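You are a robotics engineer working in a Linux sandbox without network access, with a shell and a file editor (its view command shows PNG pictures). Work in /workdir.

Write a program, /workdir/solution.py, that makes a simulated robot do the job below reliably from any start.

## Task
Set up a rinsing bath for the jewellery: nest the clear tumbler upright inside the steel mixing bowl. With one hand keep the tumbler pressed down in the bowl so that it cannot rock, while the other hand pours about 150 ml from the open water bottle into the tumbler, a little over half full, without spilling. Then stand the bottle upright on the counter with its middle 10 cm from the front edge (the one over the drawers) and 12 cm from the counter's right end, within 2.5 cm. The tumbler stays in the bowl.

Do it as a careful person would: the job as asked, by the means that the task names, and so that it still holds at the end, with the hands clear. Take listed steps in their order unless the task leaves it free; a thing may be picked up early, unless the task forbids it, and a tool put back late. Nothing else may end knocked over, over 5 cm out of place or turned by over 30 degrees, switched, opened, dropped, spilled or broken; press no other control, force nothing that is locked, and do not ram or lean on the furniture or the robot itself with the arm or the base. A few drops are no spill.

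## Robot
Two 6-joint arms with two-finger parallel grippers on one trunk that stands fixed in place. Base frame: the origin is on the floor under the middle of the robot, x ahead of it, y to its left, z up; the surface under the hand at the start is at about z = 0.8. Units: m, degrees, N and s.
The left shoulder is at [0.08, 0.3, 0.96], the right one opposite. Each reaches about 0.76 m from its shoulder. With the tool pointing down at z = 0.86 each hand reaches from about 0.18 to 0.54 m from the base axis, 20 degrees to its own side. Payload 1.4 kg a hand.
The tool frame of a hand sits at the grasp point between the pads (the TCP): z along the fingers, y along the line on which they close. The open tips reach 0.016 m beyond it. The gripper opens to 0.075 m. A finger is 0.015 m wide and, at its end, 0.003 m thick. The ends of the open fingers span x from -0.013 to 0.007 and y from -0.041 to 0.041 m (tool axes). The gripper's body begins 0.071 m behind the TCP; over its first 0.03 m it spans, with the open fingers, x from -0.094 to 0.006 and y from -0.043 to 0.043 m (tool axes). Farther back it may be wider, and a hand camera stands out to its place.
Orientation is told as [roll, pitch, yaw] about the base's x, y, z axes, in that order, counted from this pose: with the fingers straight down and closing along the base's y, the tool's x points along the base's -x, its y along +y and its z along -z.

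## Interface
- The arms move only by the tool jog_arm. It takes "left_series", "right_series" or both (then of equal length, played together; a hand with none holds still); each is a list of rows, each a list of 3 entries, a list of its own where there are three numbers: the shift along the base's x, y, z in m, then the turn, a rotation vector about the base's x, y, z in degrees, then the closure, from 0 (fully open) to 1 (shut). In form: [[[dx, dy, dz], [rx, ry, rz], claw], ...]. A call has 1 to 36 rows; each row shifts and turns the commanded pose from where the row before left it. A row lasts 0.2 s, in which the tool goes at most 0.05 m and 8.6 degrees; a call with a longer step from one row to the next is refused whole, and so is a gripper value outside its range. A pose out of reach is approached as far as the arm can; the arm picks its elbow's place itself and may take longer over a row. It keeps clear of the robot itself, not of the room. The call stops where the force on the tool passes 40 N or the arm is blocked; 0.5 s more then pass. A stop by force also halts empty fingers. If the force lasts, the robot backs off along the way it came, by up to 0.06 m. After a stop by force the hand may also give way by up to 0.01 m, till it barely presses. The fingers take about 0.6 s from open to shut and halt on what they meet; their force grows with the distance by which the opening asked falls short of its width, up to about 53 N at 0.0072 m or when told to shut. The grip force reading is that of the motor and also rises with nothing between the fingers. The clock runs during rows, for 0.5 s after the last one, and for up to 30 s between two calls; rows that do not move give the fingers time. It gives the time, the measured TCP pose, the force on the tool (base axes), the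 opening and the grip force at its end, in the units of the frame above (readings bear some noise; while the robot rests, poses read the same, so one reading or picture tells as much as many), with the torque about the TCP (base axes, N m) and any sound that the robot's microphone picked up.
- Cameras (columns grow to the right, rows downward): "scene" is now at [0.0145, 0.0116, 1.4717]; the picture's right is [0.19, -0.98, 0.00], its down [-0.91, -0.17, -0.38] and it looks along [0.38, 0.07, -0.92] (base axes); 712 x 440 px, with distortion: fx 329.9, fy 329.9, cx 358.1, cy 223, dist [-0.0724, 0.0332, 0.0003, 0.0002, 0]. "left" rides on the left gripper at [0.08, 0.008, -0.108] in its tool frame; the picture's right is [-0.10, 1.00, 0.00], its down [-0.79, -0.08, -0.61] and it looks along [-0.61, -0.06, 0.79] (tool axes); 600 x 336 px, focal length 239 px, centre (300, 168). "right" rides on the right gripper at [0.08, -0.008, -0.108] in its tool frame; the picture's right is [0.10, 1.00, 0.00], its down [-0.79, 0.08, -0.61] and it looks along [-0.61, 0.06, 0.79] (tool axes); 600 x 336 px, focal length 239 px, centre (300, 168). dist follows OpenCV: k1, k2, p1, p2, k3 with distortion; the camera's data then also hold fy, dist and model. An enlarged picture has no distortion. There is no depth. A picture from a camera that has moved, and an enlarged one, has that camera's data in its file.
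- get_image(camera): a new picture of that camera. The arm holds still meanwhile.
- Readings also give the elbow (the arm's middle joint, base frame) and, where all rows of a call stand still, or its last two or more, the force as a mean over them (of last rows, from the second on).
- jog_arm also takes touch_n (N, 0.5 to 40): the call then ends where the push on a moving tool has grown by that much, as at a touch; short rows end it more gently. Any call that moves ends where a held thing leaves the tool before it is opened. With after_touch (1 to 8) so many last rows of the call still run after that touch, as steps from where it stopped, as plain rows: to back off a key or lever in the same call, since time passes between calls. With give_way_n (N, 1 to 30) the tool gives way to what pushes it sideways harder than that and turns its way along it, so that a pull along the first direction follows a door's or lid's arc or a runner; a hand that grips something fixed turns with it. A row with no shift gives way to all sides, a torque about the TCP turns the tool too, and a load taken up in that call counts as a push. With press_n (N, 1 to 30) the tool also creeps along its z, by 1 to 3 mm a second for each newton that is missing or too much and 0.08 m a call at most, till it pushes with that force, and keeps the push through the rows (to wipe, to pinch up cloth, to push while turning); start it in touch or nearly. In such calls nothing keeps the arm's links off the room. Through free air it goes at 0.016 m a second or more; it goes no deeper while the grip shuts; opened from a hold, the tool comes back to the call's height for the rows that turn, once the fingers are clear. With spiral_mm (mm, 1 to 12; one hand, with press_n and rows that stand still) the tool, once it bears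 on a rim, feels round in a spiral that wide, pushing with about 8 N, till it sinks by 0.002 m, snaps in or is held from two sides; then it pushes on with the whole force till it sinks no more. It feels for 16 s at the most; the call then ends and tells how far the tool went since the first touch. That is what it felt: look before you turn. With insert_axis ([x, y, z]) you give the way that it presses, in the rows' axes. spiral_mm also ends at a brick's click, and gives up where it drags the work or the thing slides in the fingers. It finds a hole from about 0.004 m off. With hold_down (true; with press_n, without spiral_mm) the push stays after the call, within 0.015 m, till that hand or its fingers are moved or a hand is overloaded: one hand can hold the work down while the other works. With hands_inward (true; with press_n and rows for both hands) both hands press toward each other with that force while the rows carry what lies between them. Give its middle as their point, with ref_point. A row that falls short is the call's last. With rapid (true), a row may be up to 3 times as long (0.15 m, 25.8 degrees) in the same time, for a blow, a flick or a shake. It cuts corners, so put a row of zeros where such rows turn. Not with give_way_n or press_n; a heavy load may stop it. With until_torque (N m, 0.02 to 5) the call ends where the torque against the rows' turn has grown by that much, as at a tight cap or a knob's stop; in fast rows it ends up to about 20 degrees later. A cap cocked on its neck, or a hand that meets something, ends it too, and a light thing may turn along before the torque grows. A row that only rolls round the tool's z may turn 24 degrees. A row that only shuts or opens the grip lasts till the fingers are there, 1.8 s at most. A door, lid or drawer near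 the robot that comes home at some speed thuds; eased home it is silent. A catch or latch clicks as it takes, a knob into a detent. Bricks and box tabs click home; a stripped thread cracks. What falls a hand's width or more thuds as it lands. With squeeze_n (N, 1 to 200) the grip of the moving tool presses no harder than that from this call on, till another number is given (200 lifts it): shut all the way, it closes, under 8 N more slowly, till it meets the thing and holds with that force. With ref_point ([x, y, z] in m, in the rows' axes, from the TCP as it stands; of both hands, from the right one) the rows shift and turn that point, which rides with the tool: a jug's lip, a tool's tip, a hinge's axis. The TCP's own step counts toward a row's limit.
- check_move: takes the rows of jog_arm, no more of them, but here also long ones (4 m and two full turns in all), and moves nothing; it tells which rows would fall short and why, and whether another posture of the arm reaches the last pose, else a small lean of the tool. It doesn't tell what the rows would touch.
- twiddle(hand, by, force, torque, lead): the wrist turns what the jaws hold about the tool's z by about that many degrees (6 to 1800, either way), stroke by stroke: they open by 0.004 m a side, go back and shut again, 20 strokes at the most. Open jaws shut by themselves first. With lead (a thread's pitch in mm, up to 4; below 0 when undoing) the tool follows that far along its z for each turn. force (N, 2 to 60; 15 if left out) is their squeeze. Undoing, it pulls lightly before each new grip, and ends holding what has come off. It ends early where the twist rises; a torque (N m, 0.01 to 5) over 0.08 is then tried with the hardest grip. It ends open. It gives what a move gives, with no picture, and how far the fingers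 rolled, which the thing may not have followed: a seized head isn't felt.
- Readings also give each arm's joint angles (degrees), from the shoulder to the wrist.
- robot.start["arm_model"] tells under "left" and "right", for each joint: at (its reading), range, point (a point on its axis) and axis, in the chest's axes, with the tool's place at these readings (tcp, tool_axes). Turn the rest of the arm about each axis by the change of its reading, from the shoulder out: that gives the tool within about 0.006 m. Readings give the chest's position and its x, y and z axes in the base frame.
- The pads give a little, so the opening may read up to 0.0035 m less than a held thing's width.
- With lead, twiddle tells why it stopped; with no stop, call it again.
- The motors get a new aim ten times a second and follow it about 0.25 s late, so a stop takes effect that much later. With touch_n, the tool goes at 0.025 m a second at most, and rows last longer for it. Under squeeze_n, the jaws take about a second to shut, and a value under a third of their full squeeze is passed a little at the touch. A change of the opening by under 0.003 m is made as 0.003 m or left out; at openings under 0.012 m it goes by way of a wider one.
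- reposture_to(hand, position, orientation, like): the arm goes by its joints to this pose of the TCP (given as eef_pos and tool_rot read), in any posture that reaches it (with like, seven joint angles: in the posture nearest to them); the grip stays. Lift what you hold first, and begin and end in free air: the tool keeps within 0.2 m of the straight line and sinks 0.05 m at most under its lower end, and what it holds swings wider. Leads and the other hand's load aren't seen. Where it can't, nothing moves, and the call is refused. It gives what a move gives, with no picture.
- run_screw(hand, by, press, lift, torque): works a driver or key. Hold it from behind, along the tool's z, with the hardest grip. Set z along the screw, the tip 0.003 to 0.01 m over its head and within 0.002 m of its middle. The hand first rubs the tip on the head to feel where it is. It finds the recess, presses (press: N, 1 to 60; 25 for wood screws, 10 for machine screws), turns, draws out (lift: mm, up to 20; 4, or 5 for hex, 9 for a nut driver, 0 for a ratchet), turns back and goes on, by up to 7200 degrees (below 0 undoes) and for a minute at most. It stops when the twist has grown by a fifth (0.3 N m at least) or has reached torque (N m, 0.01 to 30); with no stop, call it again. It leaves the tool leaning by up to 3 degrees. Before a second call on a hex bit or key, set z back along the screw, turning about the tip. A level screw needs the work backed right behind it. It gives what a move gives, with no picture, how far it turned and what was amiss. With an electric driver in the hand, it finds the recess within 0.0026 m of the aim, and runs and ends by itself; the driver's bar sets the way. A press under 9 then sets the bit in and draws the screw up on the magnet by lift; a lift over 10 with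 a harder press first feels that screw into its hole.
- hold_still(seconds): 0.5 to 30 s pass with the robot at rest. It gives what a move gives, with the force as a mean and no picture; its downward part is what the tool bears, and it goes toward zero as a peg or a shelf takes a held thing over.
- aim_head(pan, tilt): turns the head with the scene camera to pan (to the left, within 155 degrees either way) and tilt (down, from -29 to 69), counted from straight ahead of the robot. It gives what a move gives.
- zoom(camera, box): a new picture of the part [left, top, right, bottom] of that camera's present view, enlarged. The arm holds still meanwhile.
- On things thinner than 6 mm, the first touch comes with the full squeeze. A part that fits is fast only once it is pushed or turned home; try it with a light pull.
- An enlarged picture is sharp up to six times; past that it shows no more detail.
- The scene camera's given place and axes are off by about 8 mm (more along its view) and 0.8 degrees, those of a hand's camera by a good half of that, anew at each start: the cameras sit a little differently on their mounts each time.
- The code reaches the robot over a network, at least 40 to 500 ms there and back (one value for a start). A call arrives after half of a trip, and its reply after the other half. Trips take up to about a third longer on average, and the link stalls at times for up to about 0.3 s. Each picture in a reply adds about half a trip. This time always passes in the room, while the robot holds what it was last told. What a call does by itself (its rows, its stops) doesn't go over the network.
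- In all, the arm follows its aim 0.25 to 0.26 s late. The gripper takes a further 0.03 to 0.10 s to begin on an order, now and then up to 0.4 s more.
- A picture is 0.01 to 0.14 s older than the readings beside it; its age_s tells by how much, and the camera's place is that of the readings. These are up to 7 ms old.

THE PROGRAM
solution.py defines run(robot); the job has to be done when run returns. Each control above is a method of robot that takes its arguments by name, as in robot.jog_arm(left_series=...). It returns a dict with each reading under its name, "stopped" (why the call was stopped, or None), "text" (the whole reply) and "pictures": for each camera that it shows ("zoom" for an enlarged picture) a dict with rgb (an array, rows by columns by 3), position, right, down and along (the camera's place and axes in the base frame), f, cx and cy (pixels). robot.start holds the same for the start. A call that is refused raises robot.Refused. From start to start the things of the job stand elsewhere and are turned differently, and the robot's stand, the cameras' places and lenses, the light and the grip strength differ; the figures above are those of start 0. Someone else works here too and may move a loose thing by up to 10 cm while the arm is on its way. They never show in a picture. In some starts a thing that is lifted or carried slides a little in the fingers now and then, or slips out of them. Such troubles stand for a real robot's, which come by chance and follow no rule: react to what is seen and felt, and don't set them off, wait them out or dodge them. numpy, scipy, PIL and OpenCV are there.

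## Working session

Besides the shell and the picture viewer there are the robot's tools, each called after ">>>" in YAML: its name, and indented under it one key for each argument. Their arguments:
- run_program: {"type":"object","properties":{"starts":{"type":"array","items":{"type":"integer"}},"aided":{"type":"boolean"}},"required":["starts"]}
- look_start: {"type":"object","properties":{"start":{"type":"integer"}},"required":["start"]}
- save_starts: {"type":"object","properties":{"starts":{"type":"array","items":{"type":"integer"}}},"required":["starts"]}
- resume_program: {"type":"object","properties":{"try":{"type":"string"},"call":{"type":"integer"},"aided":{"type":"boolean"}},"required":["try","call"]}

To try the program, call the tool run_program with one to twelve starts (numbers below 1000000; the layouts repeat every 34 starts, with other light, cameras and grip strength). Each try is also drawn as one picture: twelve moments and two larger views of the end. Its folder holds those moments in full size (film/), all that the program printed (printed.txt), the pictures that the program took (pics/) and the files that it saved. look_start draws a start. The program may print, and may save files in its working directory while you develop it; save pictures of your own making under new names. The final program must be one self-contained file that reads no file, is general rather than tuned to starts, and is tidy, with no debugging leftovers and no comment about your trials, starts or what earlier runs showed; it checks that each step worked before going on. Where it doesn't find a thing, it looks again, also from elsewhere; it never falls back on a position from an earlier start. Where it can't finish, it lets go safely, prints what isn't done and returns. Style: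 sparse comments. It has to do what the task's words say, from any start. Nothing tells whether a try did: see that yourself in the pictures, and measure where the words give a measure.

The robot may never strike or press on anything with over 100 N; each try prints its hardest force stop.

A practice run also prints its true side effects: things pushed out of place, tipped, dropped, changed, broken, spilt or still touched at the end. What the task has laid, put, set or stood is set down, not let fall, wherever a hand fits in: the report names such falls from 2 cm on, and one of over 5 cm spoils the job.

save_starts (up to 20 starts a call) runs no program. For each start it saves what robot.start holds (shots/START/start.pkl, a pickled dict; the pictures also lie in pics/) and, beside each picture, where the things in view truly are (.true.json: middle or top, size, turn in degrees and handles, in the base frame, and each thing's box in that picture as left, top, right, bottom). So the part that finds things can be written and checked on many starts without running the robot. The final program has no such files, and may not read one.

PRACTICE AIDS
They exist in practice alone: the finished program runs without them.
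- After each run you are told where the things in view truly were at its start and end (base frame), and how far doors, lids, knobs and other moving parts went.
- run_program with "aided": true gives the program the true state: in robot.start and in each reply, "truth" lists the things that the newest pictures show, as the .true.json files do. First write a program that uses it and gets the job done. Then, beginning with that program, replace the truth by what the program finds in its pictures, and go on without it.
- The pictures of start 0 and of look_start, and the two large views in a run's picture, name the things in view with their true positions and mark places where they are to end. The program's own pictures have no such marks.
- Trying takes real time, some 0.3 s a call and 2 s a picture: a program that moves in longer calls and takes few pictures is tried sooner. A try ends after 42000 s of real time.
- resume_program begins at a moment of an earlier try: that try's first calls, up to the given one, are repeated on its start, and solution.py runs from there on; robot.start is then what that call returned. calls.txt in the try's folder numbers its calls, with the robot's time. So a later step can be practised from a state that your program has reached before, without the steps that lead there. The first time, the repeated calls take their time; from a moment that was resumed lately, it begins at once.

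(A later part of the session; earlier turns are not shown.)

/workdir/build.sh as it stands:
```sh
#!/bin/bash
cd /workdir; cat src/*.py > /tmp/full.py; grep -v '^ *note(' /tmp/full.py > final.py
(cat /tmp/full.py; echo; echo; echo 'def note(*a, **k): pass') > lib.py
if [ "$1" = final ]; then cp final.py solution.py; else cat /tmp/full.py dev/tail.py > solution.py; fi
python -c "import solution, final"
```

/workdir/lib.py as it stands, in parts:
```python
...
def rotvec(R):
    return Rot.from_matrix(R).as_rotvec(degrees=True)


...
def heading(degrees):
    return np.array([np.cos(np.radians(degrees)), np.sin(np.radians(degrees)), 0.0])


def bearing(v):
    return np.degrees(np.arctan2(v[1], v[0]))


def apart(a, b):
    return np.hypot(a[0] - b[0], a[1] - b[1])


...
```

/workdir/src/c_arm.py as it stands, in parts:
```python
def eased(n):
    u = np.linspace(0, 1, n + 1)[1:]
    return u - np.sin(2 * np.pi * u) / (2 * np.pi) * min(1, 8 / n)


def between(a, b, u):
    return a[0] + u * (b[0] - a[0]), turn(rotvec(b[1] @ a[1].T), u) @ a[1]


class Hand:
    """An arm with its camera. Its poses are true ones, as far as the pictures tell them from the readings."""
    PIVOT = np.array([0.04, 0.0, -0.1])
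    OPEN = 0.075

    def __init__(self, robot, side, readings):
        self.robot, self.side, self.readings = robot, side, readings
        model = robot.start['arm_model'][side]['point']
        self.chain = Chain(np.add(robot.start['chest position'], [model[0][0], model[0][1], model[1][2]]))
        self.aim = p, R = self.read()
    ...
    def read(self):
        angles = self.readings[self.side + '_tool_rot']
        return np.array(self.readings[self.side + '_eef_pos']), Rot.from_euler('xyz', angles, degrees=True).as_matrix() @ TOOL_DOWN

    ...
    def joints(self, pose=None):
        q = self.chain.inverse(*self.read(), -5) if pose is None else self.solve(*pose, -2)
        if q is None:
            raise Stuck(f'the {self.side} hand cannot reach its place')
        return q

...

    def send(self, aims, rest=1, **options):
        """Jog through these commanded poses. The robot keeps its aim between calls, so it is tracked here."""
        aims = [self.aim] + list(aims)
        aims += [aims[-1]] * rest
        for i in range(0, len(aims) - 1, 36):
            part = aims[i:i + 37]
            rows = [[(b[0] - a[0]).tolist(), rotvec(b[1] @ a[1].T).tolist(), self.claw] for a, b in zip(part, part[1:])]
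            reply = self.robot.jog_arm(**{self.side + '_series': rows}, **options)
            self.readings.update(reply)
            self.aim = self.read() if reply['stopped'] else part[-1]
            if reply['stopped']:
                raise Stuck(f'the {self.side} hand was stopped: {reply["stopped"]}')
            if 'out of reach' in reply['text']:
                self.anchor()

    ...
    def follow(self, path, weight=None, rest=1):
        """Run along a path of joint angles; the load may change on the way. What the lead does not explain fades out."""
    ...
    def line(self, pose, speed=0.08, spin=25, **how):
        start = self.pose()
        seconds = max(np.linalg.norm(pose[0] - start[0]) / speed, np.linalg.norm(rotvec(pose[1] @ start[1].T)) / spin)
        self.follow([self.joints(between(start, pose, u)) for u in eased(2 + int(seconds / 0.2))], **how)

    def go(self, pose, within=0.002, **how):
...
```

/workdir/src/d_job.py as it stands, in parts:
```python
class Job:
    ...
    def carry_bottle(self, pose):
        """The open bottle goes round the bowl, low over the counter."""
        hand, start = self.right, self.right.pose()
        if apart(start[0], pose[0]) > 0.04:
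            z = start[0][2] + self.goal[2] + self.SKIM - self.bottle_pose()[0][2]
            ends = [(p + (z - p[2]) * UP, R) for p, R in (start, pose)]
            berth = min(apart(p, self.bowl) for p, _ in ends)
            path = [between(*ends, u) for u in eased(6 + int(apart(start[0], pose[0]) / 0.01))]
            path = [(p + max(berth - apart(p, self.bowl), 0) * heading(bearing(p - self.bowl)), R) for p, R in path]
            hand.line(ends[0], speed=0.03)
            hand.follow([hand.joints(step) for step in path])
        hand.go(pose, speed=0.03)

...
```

```bash
cd /workdir; python - <<'E'
def sub(f,a,b):
    s=open(f).read(); assert s.count(a)==1,(f,a,s.count(a)); open(f,'w').write(s.replace(a,b))
c='src/c_arm.py'; d='src/d_job.py'
sub(c,"""class Hand:
""","""def glide(a, b, speed, spin):
    \"\"\"Poses on a straight way, one for each row, with a soft start and end.\"\"\"
    seconds = max(np.linalg.norm(b[0] - a[0]) / speed, np.linalg.norm(rotvec(b[1] @ a[1].T)) / spin)
    return [between(a, b, u) for u in eased(2 + int(seconds / 0.2))]


class Hand:
""")
sub(c,"""        start = self.pose()
        seconds = max(np.linalg.norm(pose[0] - start[0]) / speed, np.linalg.norm(rotvec(pose[1] @ start[1].T)) / spin)
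        self.follow([self.joints(between(start, pose, u)) for u in eased(2 + int(seconds / 0.2))], **how)
""","""        self.follow([self.joints(step) for step in glide(self.pose(), pose, speed, spin)], **how)
""")
sub(c,"""        aims = [self.aim] + list(aims)
        aims += [aims[-1]] * rest
""","""        aims = [self.aim]
        for pose in poses:
            last = aims[-1]
            n = 1 + int(max(np.linalg.norm(pose[0] - last[0]) / 0.048, np.linalg.norm(rotvec(pose[1] @ last[1].T)) / 8.4))
            aims += [between(last, pose, (k + 1) / n) for k in range(n)]
        aims += [aims[-1]] * rest
""")
sub(c,"def send(self, aims, rest=1, **options):","def send(self, poses, rest=1, **options):")
sub(d,"""            path = [between(*ends, u) for u in eased(6 + int(apart(start[0], pose[0]) / 0.01))]
            path = [(p + max(berth - apart(p, self.bowl), 0) * heading(bearing(p - self.bowl)), R) for p, R in path]
""","""            path = [(p + max(berth - apart(p, self.bowl), 0) * heading(bearing(p - self.bowl)), R) for p, R in glide(*ends, 0.04, 12)]
""")
E
./build.sh; python dev/mock.py bowl 8 18 & python dev/mock.py plain 3 7 30; wait
```

```text
8 bowl t=326 lean 60 Poured about 145 ml. Done.  {'l-bowl': (8, 'lower_tumbler')}
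3  t=376 lean 60 Poured about 145 ml. Done.  {'l-bowl': (8, 'lower_tumbler')}
18 bowl t=373 lean 65 the left hand cannot reach the tumbler or the bowl; trying again Poured about 145 ml. Done.  {'l-bowl': (8, 'lower_tumbler')}
7  t=381 lean 60 Poured about 145 ml. Done.  {'l-bowl': (8, 'lower_tumbler')}
30  t=376 lean 60 Poured about 145 ml. Done.  {'l-bowl': (8, 'lower_tumbler'), 'r-bot': (-3, 'survey0.88')}
```

>>> run_program:
  starts: [1020,1023,1024,1026,1027,1028,1029,1030,1031,1032,1033,1036]

```text
start 1020: the program ran to its end; ended at 119 s after 57 calls; force stops 0; side effects: none; picture: runs/015_start1020/film.png
truly, at the start (base frame, m): tumbler middle [0.43, 0.18, 0.846], turned 58.0 degrees; wash bowl top [0.425, 0.018, 0.804], turned -91.0 degrees; water bottle middle [0.373, -0.2, 0.906], turned -85.0 degrees; counter packing end top [0.49, -0.03, 0.8], turned -90.0 degrees; lid middle [0.56, -0.25, 0.806], turned -90.0 degrees; ring box lid middle [0.669, -0.362, 0.84], turned to -0.0 degrees (shut 0.0, open 100.0); wash bowl middle [0.425, 0.018, 0.835], turned -91.0 degrees; ring box middle [0.67, -0.362, 0.818], turned -90.0 degrees; receipt pad middle [0.665, 0.38, 0.802], turned -90.0 degrees; top right drawer middle [0.541, 0.431, 0.667], slid to 0.0 (shut 0.0, open 0.36); long gift box lid middle [0.672, -0.195, 0.879], turned to -0.0 degrees (shut 0.0, open 100.0); counter scale tare button middle [0.649, 0.14, 0.819], slid to -0.0 (shut 0.0, open 0.002); long gift box middle [0.672, -0.195, 0.837], turned -90.0 degrees; ink pad middle [0.669, 0.505, 0.806], turned -90.0 degrees; clear key middle [0.647, 0.057, 0.815], slid to -0.0 (shut 0.0, open 0.002); counter scale middle [0.735, 0.195, 0.809], turned -90.0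 degrees
truly, at the end (base frame, m): tumbler middle [0.426, 0.019, 0.85], turned 34.0 degrees; water bottle middle [0.373, -0.2, 0.906], turned -85.0 degrees; counter packing end top [0.49, -0.03, 0.8], turned -90.0 degrees; wash bowl middle [0.425, 0.018, 0.835], turned -91.0 degrees; clear key middle [0.647, 0.057, 0.815], slid to -0.0 (shut 0.0, open 0.002); 0 key middle [0.647, 0.026, 0.815], slid to -0.0 (shut 0.0, open 0.002); equals key middle [0.647, -0.005, 0.815], slid to -0.0 (shut 0.0, open 0.002); plus key middle [0.647, -0.036, 0.815], slid to -0.0 (shut 0.0, open 0.002); counter scale tare button middle [0.649, 0.14, 0.819], slid to -0.0 (shut 0.0, open 0.002); 1 key middle [0.677, 0.057, 0.815], slid to -0.0 (shut 0.0, open 0.002); 2 key middle [0.677, 0.026, 0.815], slid to -0.0 (shut 0.0, open 0.002); 3 key middle [0.677, -0.005, 0.815], slid to -0.0 (shut 0.0, open 0.002); minus key middle [0.677, -0.036, 0.815], slid to -0.0 (shut 0.0, open 0.002); 4 key middle [0.707, 0.057, 0.815], slid to -0.0 (shut 0.0, open 0.002); 5 key middle [0.707, 0.026, 0.815], slid to -0.0 (shut 0.0, open 0.002); 6 key middle [0.707, -0.005, 0.815], slid to -0.0 (shut 0.0, open 0.002)
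truly, parts that move: ring box lid turns from 0 (shut) to 100 (open) degrees: -0 at the start, -0 to -0 on the way, -0 at the end; top right drawer slides from 0 (shut) to 360 (open) mm: 0 at the start, 0 to 0 on the way, 0 at the end; long gift box lid turns from 0 (shut) to 100 (open) degrees: -0 at the start, -0 to -0 on the way, -0 at the end; counter scale tare button slides from 0 (shut) to 2 (open) mm: -0 at the start, -0 to -0 on the way, -0 at the end; clear key slides from 0 (shut) to 2 (open) mm: -0 at the start, -0 to -0 on the way, -0 at the end; plus key slides from 0 (shut) to 2 (open) mm: -0 at the start, -0 to -0 on the way, -0 at the end; minus key slides from 0 (shut) to 2 (open) mm: -0 at the start, -0 to -0 on the way, -0 at the end; equals key slides from 0 (shut) to 2 (open) mm: -0 at the start, -0 to -0 on the way, -0 at the end
the bottle is not where it was seen; trying again
the right hand cannot reach its place; trying again
the right hand cannot reach its place; trying again
the right hand cannot reach its place; trying again
the right hand cannot reach its place; trying again
the right hand cannot reach its place; trying again
the right hand cannot reach its place; trying again
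Gave up: the right hand cannot reach its place. Not done: pouring 150 ml into the tumbler; standing the bottle at its place; checking that the tumbler stays in the bowl.

start 1023: the program ran to its end; ended at 381 s after 159 calls; force stops 0; side effects: none; picture: runs/015_start1023/film.png
truly, at the start (base frame, m): tumbler middle [0.575, 0.205, 0.846], turned -44.0 degrees; wash bowl top [0.546, 0.032, 0.804], turned -90.0 degrees; water bottle middle [0.443, -0.146, 0.906], turned -44.0 degrees; lid middle [0.61, -0.25, 0.806], turned -90.0 degrees; wash bowl middle [0.546, 0.032, 0.835], turned -90.0 degrees; top right drawer middle [0.591, 0.431, 0.667], slid to 0.0 (shut 0.0, open 0.36); ring box lid middle [0.719, -0.362, 0.84], turned to -0.0 degrees (shut 0.0, open 100.0); ring box middle [0.72, -0.362, 0.818], turned -90.0 degrees; receipt pad middle [0.715, 0.38, 0.802], turned -90.0 degrees; long gift box lid middle [0.722, -0.195, 0.879], turned to -0.0 degrees (shut 0.0, open 100.0); long gift box middle [0.722, -0.195, 0.837], turned -90.0 degrees; counter scale tare button middle [0.699, 0.14, 0.819], slid to -0.0 (shut 0.0, open 0.002); ink pad middle [0.719, 0.505, 0.806], turned -90.0 degrees; clear key middle [0.697, 0.056, 0.815], slid to -0.0 (shut 0.0, open 0.002); plus key middle [0.697, -0.037, 0.815], slid to -0.0 (shut 0.0, open 0.002); counter scale middle [0.785, 0.195, 0.809], turned -90.0 degrees
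truly, at the end (base frame, m): tumbler middle [0.542, 0.033, 0.85], turned -57.0 degrees; water bottle middle [0.497, -0.279, 0.906], turned -74.0 degrees; counter packing end top [0.54, -0.03, 0.8], turned -90.0 degrees; wash bowl middle [0.545, 0.032, 0.835], turned -90.0 degrees; lid middle [0.61, -0.25, 0.806], turned -90.0 degrees
truly, parts that move: top right drawer slides from 0 (shut) to 360 (open) mm: 0 at the start, 0 to 0 on the way, 0 at the end; ring box lid turns from 0 (shut) to 100 (open) degrees: -0 at the start, -0 to -0 on the way, -0 at the end; long gift box lid turns from 0 (shut) to 100 (open) degrees: -0 at the start, -0 to -0 on the way, -0 at the end; counter scale tare button slides from 0 (shut) to 2 (open) mm: -0 at the start, -0 to -0 on the way, -0 at the end; clear key slides from 0 (shut) to 2 (open) mm: -0 at the start, -0 to -0 on the way, -0 at the end; plus key slides from 0 (shut) to 2 (open) mm: -0 at the start, -0 to -0 on the way, -0 at the end; equals key slides from 0 (shut) to 2 (open) mm: -0 at the start, -0 to -0 on the way, -0 at the end; minus key slides from 0 (shut) to 2 (open) mm: -0 at the start, -0 to -0 on the way, -0 at the end
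Poured about 143 ml.
Done.

start 1024: the program ran to its end; ended at 495 s after 218 calls; force stops 0; side effects: none; picture: runs/015_start1024/film.png
truly, at the start (base frame, m): tumbler middle [0.516, 0.216, 0.846], turned 161.0 degrees; wash bowl top [0.487, 0.033, 0.804], turned -65.0 degrees; water bottle middle [0.481, -0.231, 0.906], turned 25.0 degrees; counter packing end top [0.54, 0.02, 0.8], turned -90.0 degrees; wash bowl middle [0.487, 0.033, 0.835], turned -65.0 degrees; lid middle [0.61, -0.2, 0.806], turned -90.0 degrees; counter scale tare button middle [0.699, 0.19, 0.819], slid to -0.0 (shut 0.0, open 0.002); top right drawer middle [0.591, 0.481, 0.667], slid to 0.0 (shut 0.0, open 0.36); receipt pad middle [0.715, 0.43, 0.802], turned -90.0 degrees; clear key middle [0.697, 0.106, 0.815], slid to -0.0 (shut 0.0, open 0.002); 0 key middle [0.697, 0.075, 0.815], slid to -0.0 (shut 0.0, open 0.002); 1 key middle [0.727, 0.106, 0.815], slid to -0.0 (shut 0.0, open 0.002); counter scale middle [0.785, 0.245, 0.809], turned -90.0 degrees; equals key middle [0.697, 0.044, 0.815], slid to -0.0 (shut 0.0, open 0.002); 2 key middle [0.727, 0.075, 0.815], slid to -0.0 (shut 0.0, open 0.002); 4 key middle [0.757, 0.106, 0.815], slid to -0.0 (shut 0.0, open 0.002)
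truly, at the end (base frame, m): tumbler middle [0.484, 0.037, 0.85], turned 117.0 degrees; water bottle middle [0.495, -0.232, 0.906], turned 21.0 degrees; counter packing end top [0.54, 0.02, 0.8], turned -90.0 degrees; wash bowl middle [0.486, 0.035, 0.835], turned -66.0 degrees; lid middle [0.61, -0.2, 0.806], turned -90.0 degrees
truly, parts that move: counter scale tare button slides from 0 (shut) to 2 (open) mm: -0 at the start, -0 to -0 on the way, -0 at the end; top right drawer slides from 0 (shut) to 360 (open) mm: 0 at the start, 0 to 0 on the way, 0 at the end; clear key slides from 0 (shut) to 2 (open) mm: -0 at the start, -0 to -0 on the way, -0 at the end; 0 key slides from 0 (shut) to 2 (open) mm: -0 at the start, -0 to -0 on the way, -0 at the end; 1 key slides from 0 (shut) to 2 (open) mm: -0 at the start, -0 to -0 on the way, -0 at the end; equals key slides from 0 (shut) to 2 (open) mm: -0 at the start, -0 to -0 on the way, -0 at the end; 2 key slides from 0 (shut) to 2 (open) mm: -0 at the start, -0 to -0 on the way, -0 at the end; 4 key slides from 0 (shut) to 2 (open) mm: -0 at the start, -0 to -0 on the way, -0 at the end
the tumbler is not where it was seen; trying again
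the right hand was stopped: stopped in row 4 (right hand): the held thing left the tool; the commanded pose is now the measured one; trying again
Poured about 193 ml.
Done.

start 1026: the program ran to its end; ended at 427 s after 162 calls; force stops 0; side effects: none; picture: runs/015_start1026/film.png
truly, at the start (base frame, m): tumbler middle [0.452, 0.27, 0.846], turned 80.0 degrees; wash bowl top [0.511, 0.031, 0.804], turned -164.0 degrees; water bottle middle [0.472, -0.168, 0.906], turned -125.0 degrees; counter packing end top [0.54, 0.02, 0.8], turned -90.0 degrees; lid middle [0.61, -0.2, 0.806], turned -90.0 degrees; ring box lid middle [0.719, -0.312, 0.84], turned to -0.0 degrees (shut 0.0, open 100.0); ring box middle [0.72, -0.312, 0.818], turned -90.0 degrees; wash bowl middle [0.511, 0.031, 0.835], turned -164.0 degrees; long gift box lid middle [0.722, -0.145, 0.879], turned to -0.0 degrees (shut 0.0, open 100.0); long gift box middle [0.722, -0.145, 0.837], turned -90.0 degrees; top right drawer middle [0.591, 0.481, 0.667], slid to 0.0 (shut 0.0, open 0.36); counter scale tare button middle [0.699, 0.19, 0.819], slid to -0.0 (shut 0.0, open 0.002); plus key middle [0.697, 0.013, 0.815], slid to -0.0 (shut 0.0, open 0.002); receipt pad middle [0.715, 0.43, 0.802], turned -90.0 degrees; empty tape core middle [0.835, -0.295, 0.823], turned -90.0 degrees; clear key middle [0.697, 0.106, 0.815], slid to -0.0 (shut 0.0, open 0.002)
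truly, at the end (base frame, m): tumbler middle [0.511, 0.028, 0.85], turned 59.0 degrees; water bottle middle [0.495, -0.232, 0.906], turned -132.0 degrees; wash bowl middle [0.511, 0.031, 0.835], turned -164.0 degrees; lid middle [0.61, -0.2, 0.806], turned -90.0 degrees
truly, parts that move: ring box lid turns from 0 (shut) to 100 (open) degrees: -0 at the start, -0 to -0 on the way, -0 at the end; long gift box lid turns from 0 (shut) to 100 (open) degrees: -0 at the start, -0 to -0 on the way, -0 at the end; top right drawer slides from 0 (shut) to 360 (open) mm: 0 at the start, 0 to 0 on the way, 0 at the end; counter scale tare button slides from 0 (shut) to 2 (open) mm: -0 at the start, -0 to -0 on the way, -0 at the end; plus key slides from 0 (shut) to 2 (open) mm: -0 at the start, -0 to -0 on the way, -0 at the end; clear key slides from 0 (shut) to 2 (open) mm: -0 at the start, -0 to -0 on the way, -0 at the end; 0 key slides from 0 (shut) to 2 (open) mm: -0 at the start, -0 to -0 on the way, -0 at the end; equals key slides from 0 (shut) to 2 (open) mm: -0 at the start, -0 to -0 on the way, -0 at the end
Poured about 174 ml.
Done.

start 1027: the program ran to its end; ended at 385 s after 161 calls; force stops 0; side effects: none; picture: runs/015_start1027/film.png
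truly, at the start (base frame, m): tumbler middle [0.515, 0.298, 0.846], turned 55.0 degrees; wash bowl top [0.54, 0.044, 0.804], turned -135.0 degrees; water bottle middle [0.538, -0.251, 0.906], turned 12.0 degrees; counter packing end top [0.59, 0.02, 0.8], turned -90.0 degrees; lid middle [0.66, -0.2, 0.806], turned -90.0 degrees; wash bowl middle [0.54, 0.044, 0.835], turned -135.0 degrees; ring box lid middle [0.769, -0.312, 0.84], turned to -0.0 degrees (shut 0.0, open 100.0); ring box middle [0.77, -0.312, 0.818], turned -90.0 degrees; long gift box lid middle [0.772, -0.145, 0.879], turned to -0.0 degrees (shut 0.0, open 100.0); long gift box middle [0.772, -0.145, 0.837], turned -90.0 degrees; top right drawer middle [0.641, 0.481, 0.667], slid to 0.0 (shut 0.0, open 0.36)
truly, at the end (base frame, m): tumbler middle [0.541, 0.041, 0.85], turned 40.0 degrees; wash bowl top [0.54, 0.044, 0.804], turned -135.0 degrees; water bottle middle [0.54, -0.231, 0.906], turned 15.0 degrees; counter packing end top [0.59, 0.02, 0.8], turned -90.0 degrees; wash bowl middle [0.54, 0.044, 0.835], turned -135.0 degrees
truly, parts that move: ring box lid turns from 0 (shut) to 100 (open) degrees: -0 at the start, -0 to -0 on the way, -0 at the end; long gift box lid turns from 0 (shut) to 100 (open) degrees: -0 at the start, -0 to -0 on the way, -0 at the end; top right drawer slides from 0 (shut) to 360 (open) mm: 0 at the start, 0 to 0 on the way, 0 at the end; counter scale tare button slides from 0 (shut) to 2 (open) mm: -0 at the start, -0 to -0 on the way, -0 at the end; clear key slides from 0 (shut) to 2 (open) mm: -0 at the start, -0 to -0 on the way, -0 at the end; 0 key slides from 0 (shut) to 2 (open) mm: -0 at the start, -0 to -0 on the way, -0 at the end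; equals key slides from 0 (shut) to 2 (open) mm: -0 at the start, -0 to -0 on the way, -0 at the end; 1 key slides from 0 (shut) to 2 (open) mm: -0 at the start, -0 to -0 on the way, -0 at the end
Poured about 160 ml.
Done.

start 1028: the program ran to its end; ended at 397 s after 159 calls; force stops 0; side effects: none; picture: runs/015_start1028/film.png
truly, at the start (base frame, m): tumbler middle [0.517, 0.18, 0.846], turned -157.0 degrees; wash bowl top [0.539, -0.04, 0.804], turned 4.0 degrees; water bottle middle [0.494, -0.305, 0.906], turned 79.0 degrees; counter packing end top [0.59, -0.08, 0.8], turned -90.0 degrees; top right drawer middle [0.641, 0.381, 0.667], slid to 0.0 (shut 0.0, open 0.36); wash bowl middle [0.539, -0.04, 0.835], turned 4.0 degrees; lid middle [0.66, -0.3, 0.806], turned -90.0 degrees; receipt pad middle [0.765, 0.33, 0.802], turned -90.0 degrees; ink pad middle [0.769, 0.455, 0.806], turned -90.0 degrees; counter scale tare button middle [0.749, 0.09, 0.819], slid to -0.0 (shut 0.0, open 0.002)
truly, at the end (base frame, m): tumbler middle [0.539, -0.039, 0.85], turned -175.0 degrees; water bottle middle [0.547, -0.327, 0.906], turned 76.0 degrees; counter packing end top [0.59, -0.08, 0.8], turned -90.0 degrees; wash bowl middle [0.539, -0.04, 0.835], turned 4.0 degrees
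truly, parts that move: top right drawer slides from 0 (shut) to 360 (open) mm: 0 at the start, 0 to 0 on the way, 0 at the end; counter scale tare button slides from 0 (shut) to 2 (open) mm: -0 at the start, -0 to -0 on the way, -0 at the end; clear key slides from 0 (shut) to 2 (open) mm: -0 at the start, -0 to -0 on the way, -0 at the end; 0 key slides from 0 (shut) to 2 (open) mm: -0 at the start, -0 to -0 on the way, -0 at the end; 1 key slides from 0 (shut) to 2 (open) mm: -0 at the start, -0 to -0 on the way, -0 at the end; long gift box lid turns from 0 (shut) to 100 (open) degrees: -0 at the start, -0 to -0 on the way, -0 at the end; plus key slides from 0 (shut) to 2 (open) mm: -0 at the start, -0 to -0 on the way, -0 at the end; equals key slides from 0 (shut) to 2 (open) mm: -0 at the start, -0 to -0 on the way, -0 at the end
Poured about 152 ml.
Done.

start 1029: the program ran to its end; ended at 785 s after 306 calls; force stops 0; side effects: none; picture: runs/015_start1029/film.png
truly, at the start (base frame, m): tumbler middle [0.592, 0.301, 0.846], turned -159.0 degrees; wash bowl top [0.54, -0.076, 0.804], turned -28.0 degrees; water bottle middle [0.517, -0.257, 0.906], turned 160.0 degrees; counter packing end top [0.59, -0.03, 0.8], turned -90.0 degrees; wash bowl middle [0.54, -0.076, 0.835], turned -28.0 degrees; top right drawer middle [0.641, 0.431, 0.667], slid to 0.0 (shut 0.0, open 0.36); lid middle [0.66, -0.25, 0.806], turned -90.0 degrees; receipt pad middle [0.765, 0.38, 0.802], turned -90.0 degrees; counter scale tare button middle [0.749, 0.14, 0.819], slid to -0.0 (shut 0.0, open 0.002); ink pad middle [0.769, 0.505, 0.806], turned -90.0 degrees; clear key middle [0.747, 0.057, 0.815], slid to -0.0 (shut 0.0, open 0.002);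 0 key middle [0.747, 0.026, 0.815], slid to -0.0 (shut 0.0, open 0.002)
truly, at the end (base frame, m): tumbler middle [0.539, -0.076, 0.85], turned 139.0 degrees; water bottle middle [0.54, -0.28, 0.906], turned -163.0 degrees; counter packing end top [0.59, -0.03, 0.8], turned -90.0 degrees; wash bowl middle [0.54, -0.076, 0.835], turned -28.0 degrees
truly, parts that move: top right drawer slides from 0 (shut) to 360 (open) mm: 0 at the start, 0 to 0 on the way, 0 at the end; counter scale tare button slides from 0 (shut) to 2 (open) mm: -0 at the start, -0 to -0 on the way, -0 at the end; clear key slides from 0 (shut) to 2 (open) mm: -0 at the start, -0 to -0 on the way, -0 at the end; 0 key slides from 0 (shut) to 2 (open) mm: -0 at the start, -0 to -0 on the way, -0 at the end; 1 key slides from 0 (shut) to 2 (open) mm: -0 at the start, -0 to -0 on the way, -0 at the end; equals key slides from 0 (shut) to 2 (open) mm: -0 at the start, -0 to -0 on the way, -0 at the end; 2 key slides from 0 (shut) to 2 (open) mm: -0 at the start, -0 to -0 on the way, -0 at the end; plus key slides from 0 (shut) to 2 (open) mm: -0 at the start, -0 to -0 on the way, -0 at the end
the bottle has slid too far in the fingers; trying again
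the bottle has slid too far in the fingers; trying again
the right hand was stopped: stopped in row 8 (right hand): the held thing left the tool; the commanded pose is now the measured one; trying again
Poured about 151 ml.
the tumbler is not where it was seen; trying again
Done.

start 1030: the program ran to its end; ended at 415 s after 160 calls; force stops 0; side effects: none; picture: runs/015_start1030/film.png
truly, at the start (base frame, m): tumbler middle [0.508, 0.323, 0.846], turned -55.0 degrees; wash bowl top [0.526, 0.11, 0.804], turned 25.0 degrees; water bottle middle [0.475, -0.218, 0.906], turned -88.0 degrees; counter packing end top [0.54, 0.02, 0.8], turned -90.0 degrees; lid middle [0.61, -0.2, 0.806], turned -90.0 degrees; top right drawer middle [0.591, 0.481, 0.667], slid to 0.0 (shut 0.0, open 0.36); ring box lid middle [0.719, -0.312, 0.84], turned to -0.0 degrees (shut 0.0, open 100.0); ring box middle [0.72, -0.312, 0.818], turned -90.0 degrees; ink pad middle [0.719, 0.555, 0.806], turned -90.0 degrees; long gift box lid middle [0.722, -0.145, 0.879], turned to -0.0 degrees (shut 0.0, open 100.0); long gift box middle [0.722, -0.145, 0.837], turned -90.0 degrees
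truly, at the end (base frame, m): tumbler middle [0.528, 0.105, 0.85], turned -94.0 degrees; wash bowl top [0.527, 0.108, 0.804], turned 27.0 degrees; water bottle middle [0.497, -0.23, 0.906], turned -95.0 degrees; counter packing end top [0.54, 0.02, 0.8], turned -90.0 degrees; wash bowl middle [0.527, 0.108, 0.835], turned 27.0 degrees; lid middle [0.61, -0.2, 0.806], turned -90.0 degrees
truly, parts that move: top right drawer slides from 0 (shut) to 360 (open) mm: 0 at the start, 0 to 0 on the way, 0 at the end; ring box lid turns from 0 (shut) to 100 (open) degrees: -0 at the start, -0 to -0 on the way, -0 at the end; long gift box lid turns from 0 (shut) to 100 (open) degrees: -0 at the start, -0 to -0 on the way, -0 at the end; clear key slides from 0 (shut) to 2 (open) mm: -0 at the start, -0 to -0 on the way, -0 at the end; 0 key slides from 0 (shut) to 2 (open) mm: -0 at the start, -0 to -0 on the way, -0 at the end; 1 key slides from 0 (shut) to 2 (open) mm: -0 at the start, -0 to -0 on the way, -0 at the end; equals key slides from 0 (shut) to 2 (open) mm: -0 at the start, -0 to -0 on the way, -0 at the end; 2 key slides from 0 (shut) to 2 (open) mm: -0 at the start, -0 to -0 on the way, -0 at the end
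Poured about 155 ml.
Done.

start 1031: the program ran to its end; ended at 416 s after 206 calls; force stops 0; side effects: bottle tipped; spilled 312 ml or g; something was spilt; picture: runs/015_start1031/film.png
truly, at the start (base frame, m): tumbler middle [0.658, 0.233, 0.846], turned -28.0 degrees; wash bowl top [0.562, 0.024, 0.804], turned 85.0 degrees; water bottle middle [0.502, -0.204, 0.906], turned 61.0 degrees; counter packing end top [0.59, -0.03, 0.8], turned -90.0 degrees; lid middle [0.66, -0.25, 0.806], turned -90.0 degrees; wash bowl middle [0.562, 0.024, 0.835], turned 85.0 degrees; top right drawer middle [0.641, 0.431, 0.667], slid to 0.0 (shut 0.0, open 0.36); ring box lid middle [0.769, -0.362, 0.84], turned to -0.0 degrees (shut 0.0, open 100.0); ring box middle [0.77, -0.362, 0.818], turned -90.0 degrees; receipt pad middle [0.765, 0.38, 0.802], turned -90.0 degrees; long gift box lid middle [0.772, -0.195, 0.879], turned to -0.0 degrees (shut 0.0, open 100.0); counter scale tare button middle [0.749, 0.14, 0.819], slid to -0.0 (shut 0.0, open 0.002); long gift box middle [0.772, -0.195, 0.837], turned -90.0 degrees; ink pad middle [0.769, 0.505, 0.806], turned -90.0 degrees; clear key middle [0.747, 0.057, 0.815], slid to -0.0 (shut 0.0, open 0.002); plus key middle [0.747, -0.036, 0.815], slid to -0.0 (shut 0.0, open 0.002)
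truly, at the end (base frame, m): tumbler middle [0.563, 0.021, 0.85], turned -12.0 degrees; wash bowl top [0.563, 0.023, 0.804], turned 86.0 degrees; water bottle middle [0.506, -0.091, 0.832], turned 101.0 degrees; counter packing end top [0.59, -0.03, 0.8], turned -90.0 degrees; wash bowl middle [0.563, 0.023, 0.835], turned 86.0 degrees; clear key middle [0.747, 0.057, 0.816], slid to -0.0 (shut 0.0, open 0.002); 0 key middle [0.747, 0.026, 0.816], slid to -0.0 (shut 0.0, open 0.002); equals key middle [0.747, -0.005, 0.816], slid to -0.0 (shut 0.0, open 0.002); counter scale tare button middle [0.749, 0.14, 0.819], slid to -0.0 (shut 0.0, open 0.002); plus key middle [0.747, -0.036, 0.816], slid to -0.0 (shut 0.0, open 0.002); 1 key middle [0.777, 0.057, 0.816], slid to -0.0 (shut 0.0, open 0.002); 2 key middle [0.777, 0.026, 0.816], slid to -0.0 (shut 0.0, open 0.002); 3 key middle [0.777, -0.005, 0.816], slid to -0.0 (shut 0.0, open 0.002); minus key middle [0.777, -0.036, 0.816], slid to -0.0 (shut 0.0, open 0.002); 4 key middle [0.807, 0.057, 0.816], slid to -0.0 (shut 0.0, open 0.002); 5 key middle [0.807, 0.026, 0.816], slid to -0.0 (shut 0.0, open 0.002)
truly, parts that move: top right drawer slides from 0 (shut) to 360 (open) mm: 0 at the start, 0 to 0 on the way, 0 at the end; ring box lid turns from 0 (shut) to 100 (open) degrees: -0 at the start, -0 to -0 on the way, -0 at the end; long gift box lid turns from 0 (shut) to 100 (open) degrees: -0 at the start, -0 to -0 on the way, -0 at the end; counter scale tare button slides from 0 (shut) to 2 (open) mm: -0 at the start, -0 to -0 on the way, -0 at the end; clear key slides from 0 (shut) to 2 (open) mm: -0 at the start, -0 to -0 on the way, -0 at the end; plus key slides from 0 (shut) to 2 (open) mm: -0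 at the start, -0 to -0 on the way, -0 at the end; 0 key slides from 0 (shut) to 2 (open) mm: -0 at the start, -0 to -0 on the way, -0 at the end; 1 key slides from 0 (shut) to 2 (open) mm: -0 at the start, -0 to -0 on the way, -0 at the end
the left hand was stopped: stopped in row 5 (left hand): the held thing left the tool; the commanded pose is now the measured one; trying again
the tumbler is not where it was seen; trying again
the bottle has slid too far in the fingers; trying again
the bottle is not to be seen; trying again
the bottle is not to be seen; trying again
the bottle is not to be seen; trying again
the bottle is not to be seen; trying again
the bottle is not to be seen; trying again
Gave up: the bottle is not to be seen. Not done: pouring 150 ml into the tumbler; standing the bottle at its place; checking that the tumbler stays in the bowl.

start 1032: the program ran to its end; ended at 490 s after 188 calls; force stops 0; side effects: none; picture: runs/015_start1032/film.png
truly, at the start (base frame, m): tumbler middle [0.492, 0.326, 0.846], turned 127.0 degrees; wash bowl top [0.516, 0.03, 0.804], turned -158.0 degrees; water bottle middle [0.45, -0.231, 0.906], turned 37.0 degrees; counter packing end top [0.54, 0.02, 0.8], turned -90.0 degrees; lid middle [0.61, -0.2, 0.806], turned -90.0 degrees; wash bowl middle [0.516, 0.03, 0.835], turned -158.0 degrees; top right drawer middle [0.591, 0.481, 0.667], slid to 0.0 (shut 0.0, open 0.36); ring box lid middle [0.719, -0.312, 0.84], turned to -0.0 degrees (shut 0.0, open 100.0); ring box middle [0.72, -0.312, 0.818], turned -90.0 degrees; long gift box lid middle [0.722, -0.145, 0.879], turned to -0.0 degrees (shut 0.0, open 100.0); long gift box middle [0.722, -0.145, 0.837], turned -90.0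 degrees
truly, at the end (base frame, m): tumbler middle [0.513, 0.029, 0.85], turned 89.0 degrees; water bottle middle [0.497, -0.234, 0.906], turned 24.0 degrees; wash bowl middle [0.516, 0.03, 0.835], turned -158.0 degrees; lid middle [0.61, -0.2, 0.806], turned -90.0 degrees
truly, parts that move: top right drawer slides from 0 (shut) to 360 (open) mm: 0 at the start, 0 to 0 on the way, 0 at the end; ring box lid turns from 0 (shut) to 100 (open) degrees: -0 at the start, -0 to -0 on the way, -0 at the end; long gift box lid turns from 0 (shut) to 100 (open) degrees: -0 at the start, -0 to -0 on the way, -0 at the end; counter scale tare button slides from 0 (shut) to 2 (open) mm: -0 at the start, -0 to -0 on the way, -0 at the end; clear key slides from 0 (shut) to 2 (open) mm: -0 at the start, -0 to -0 on the way, -0 at the end; 0 key slides from 0 (shut) to 2 (open) mm: -0 at the start, -0 to -0 on the way, -0 at the end; equals key slides from 0 (shut) to 2 (open) mm: -0 at the start, -0 to -0 on the way, -0 at the end; 1 key slides from 0 (shut) to 2 (open) mm: -0 at the start, -0 to -0 on the way, -0 at the end
Poured about 172 ml.
Done.

start 1033: the program ran to its end; ended at 543 s after 220 calls; force stops 0; side effects: none; picture: runs/015_start1033/film.png
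truly, at the start (base frame, m): tumbler middle [0.515, 0.286, 0.846], turned 73.0 degrees; wash bowl top [0.521, -0.029, 0.804], turned 80.0 degrees; water bottle middle [0.453, -0.265, 0.906], turned -77.0 degrees; counter packing end top [0.54, -0.03, 0.8], turned -90.0 degrees; lid middle [0.61, -0.25, 0.806], turned -90.0 degrees; wash bowl middle [0.521, -0.029, 0.835], turned 80.0 degrees; top right drawer middle [0.591, 0.431, 0.667], slid to 0.0 (shut 0.0, open 0.36); ring box lid middle [0.719, -0.362, 0.84], turned to -0.0 degrees (shut 0.0, open 100.0); ink pad middle [0.719, 0.505, 0.806], turned -90.0 degrees; ring box middle [0.72, -0.362, 0.818], turned -90.0 degrees; long gift box lid middle [0.722, -0.195, 0.879], turned to -0.0 degrees (shut 0.0, open 100.0); tiny bell earring middle [0.71, 0.688, 0.815], turned 28.0 degrees; long gift box middle [0.722, -0.195, 0.837], turned -90.0 degrees; medium bell charm middle [0.735, 0.648, 0.813], turned 150.0 degrees; receipt pad middle [0.715, 0.38, 0.802], turned -90.0 degrees; beaded bangle middle [0.741, 0.651, 0.808], turned 53.0 degrees
truly, at the end (base frame, m): tumbler middle [0.524, -0.028, 0.85], turned 55.0 degrees; water bottle middle [0.504, -0.278, 0.906], turned -102.0 degrees; wash bowl middle [0.521, -0.029, 0.835], turned 80.0 degrees; lid middle [0.61, -0.25, 0.806], turned -90.0 degrees
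truly, parts that move: top right drawer slides from 0 (shut) to 360 (open) mm: 0 at the start, 0 to 0 on the way, 0 at the end; ring box lid turns from 0 (shut) to 100 (open) degrees: -0 at the start, -0 to -0 on the way, -0 at the end; long gift box lid turns from 0 (shut) to 100 (open) degrees: -0 at the start, -0 to -0 on the way, -0 at the end; counter scale tare button slides from 0 (shut) to 2 (open) mm: -0 at the start, -0 to -0 on the way, -0 at the end; clear key slides from 0 (shut) to 2 (open) mm: -0 at the start, -0 to -0 on the way, -0 at the end; 0 key slides from 0 (shut) to 2 (open) mm: -0 at the start, -0 to -0 on the way, -0 at the end; 1 key slides from 0 (shut) to 2 (open) mm: -0 at the start, -0 to -0 on the way, -0 at the end; equals key slides from 0 (shut) to 2 (open) mm: -0 at the start, -0 to -0 on the way, -0 at the end
the bottle has slid too far in the fingers; trying again
the bottle has slid too far in the fingers; trying again
Poured about 158 ml.
Done.

start 1036: the program ran to its end; ended at 419 s after 172 calls; force stops 0; side effects: none; picture: runs/015_start1036/film.png
truly, at the start (base frame, m): tumbler middle [0.553, 0.12, 0.846], turned 153.0 degrees; wash bowl top [0.498, -0.064, 0.804], turned -51.0 degrees; water bottle middle [0.454, -0.275, 0.906], turned -144.0 degrees; counter packing end top [0.54, -0.08, 0.8], turned -90.0 degrees; top right drawer middle [0.591, 0.381, 0.667], slid to 0.0 (shut 0.0, open 0.36); wash bowl middle [0.498, -0.064, 0.835], turned -51.0 degrees; lid middle [0.61, -0.3, 0.806], turned -90.0 degrees; receipt pad middle [0.715, 0.33, 0.802], turned -90.0 degrees; ink pad middle [0.719, 0.455, 0.806], turned -90.0 degrees; counter scale tare button middle [0.699, 0.09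, 0.819], slid to -0.0 (shut 0.0, open 0.002); rubber stamp middle [0.8, 0.335, 0.839], turned -90.0 degrees; long gift box lid middle [0.722, -0.245, 0.879], turned to -0.0 degrees (shut 0.0, open 100.0); long gift box middle [0.722, -0.245, 0.837], turned -90.0 degrees; counter scale middle [0.785, 0.145, 0.809], turned -90.0 degrees; clear key middle [0.697, 0.006, 0.815], slid to -0.0 (shut 0.0, open 0.002); ring box lid middle [0.719, -0.412, 0.84], turned to -0.0 degrees (shut 0.0, open 100.0)
truly, at the end (base frame, m): tumbler middle [0.495, -0.065, 0.85], turned 134.0 degrees; wash bowl top [0.498, -0.064, 0.804], turned -51.0 degrees; water bottle middle [0.497, -0.328, 0.906], turned -175.0 degrees; wash bowl middle [0.498, -0.064, 0.835], turned -51.0 degrees; lid middle [0.61, -0.3, 0.806], turned -90.0 degrees
truly, parts that move: top right drawer slides from 0 (shut) to 360 (open) mm: 0 at the start, 0 to 0 on the way, 0 at the end; counter scale tare button slides from 0 (shut) to 2 (open) mm: -0 at the start, -0 to -0 on the way, -0 at the end; long gift box lid turns from 0 (shut) to 100 (open) degrees: -0 at the start, -0 to -0 on the way, -0 at the end; clear key slides from 0 (shut) to 2 (open) mm: -0 at the start, -0 to -0 on the way, -0 at the end; ring box lid turns from 0 (shut) to 100 (open) degrees: -0 at the start, -0 to -0 on the way, -0 at the end; 0 key slides from 0 (shut) to 2 (open) mm: -0 at the start, -0 to -0 on the way, -0 at the end; 1 key slides from 0 (shut) to 2 (open) mm: -0 at the start, -0 to -0 on the way, -0 at the end; equals key slides from 0 (shut) to 2 (open) mm: -0 at the start, -0 to -0 on the way, -0 at the end
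the tumbler is not where it was seen; trying again
Poured about 146 ml.
Done.
```

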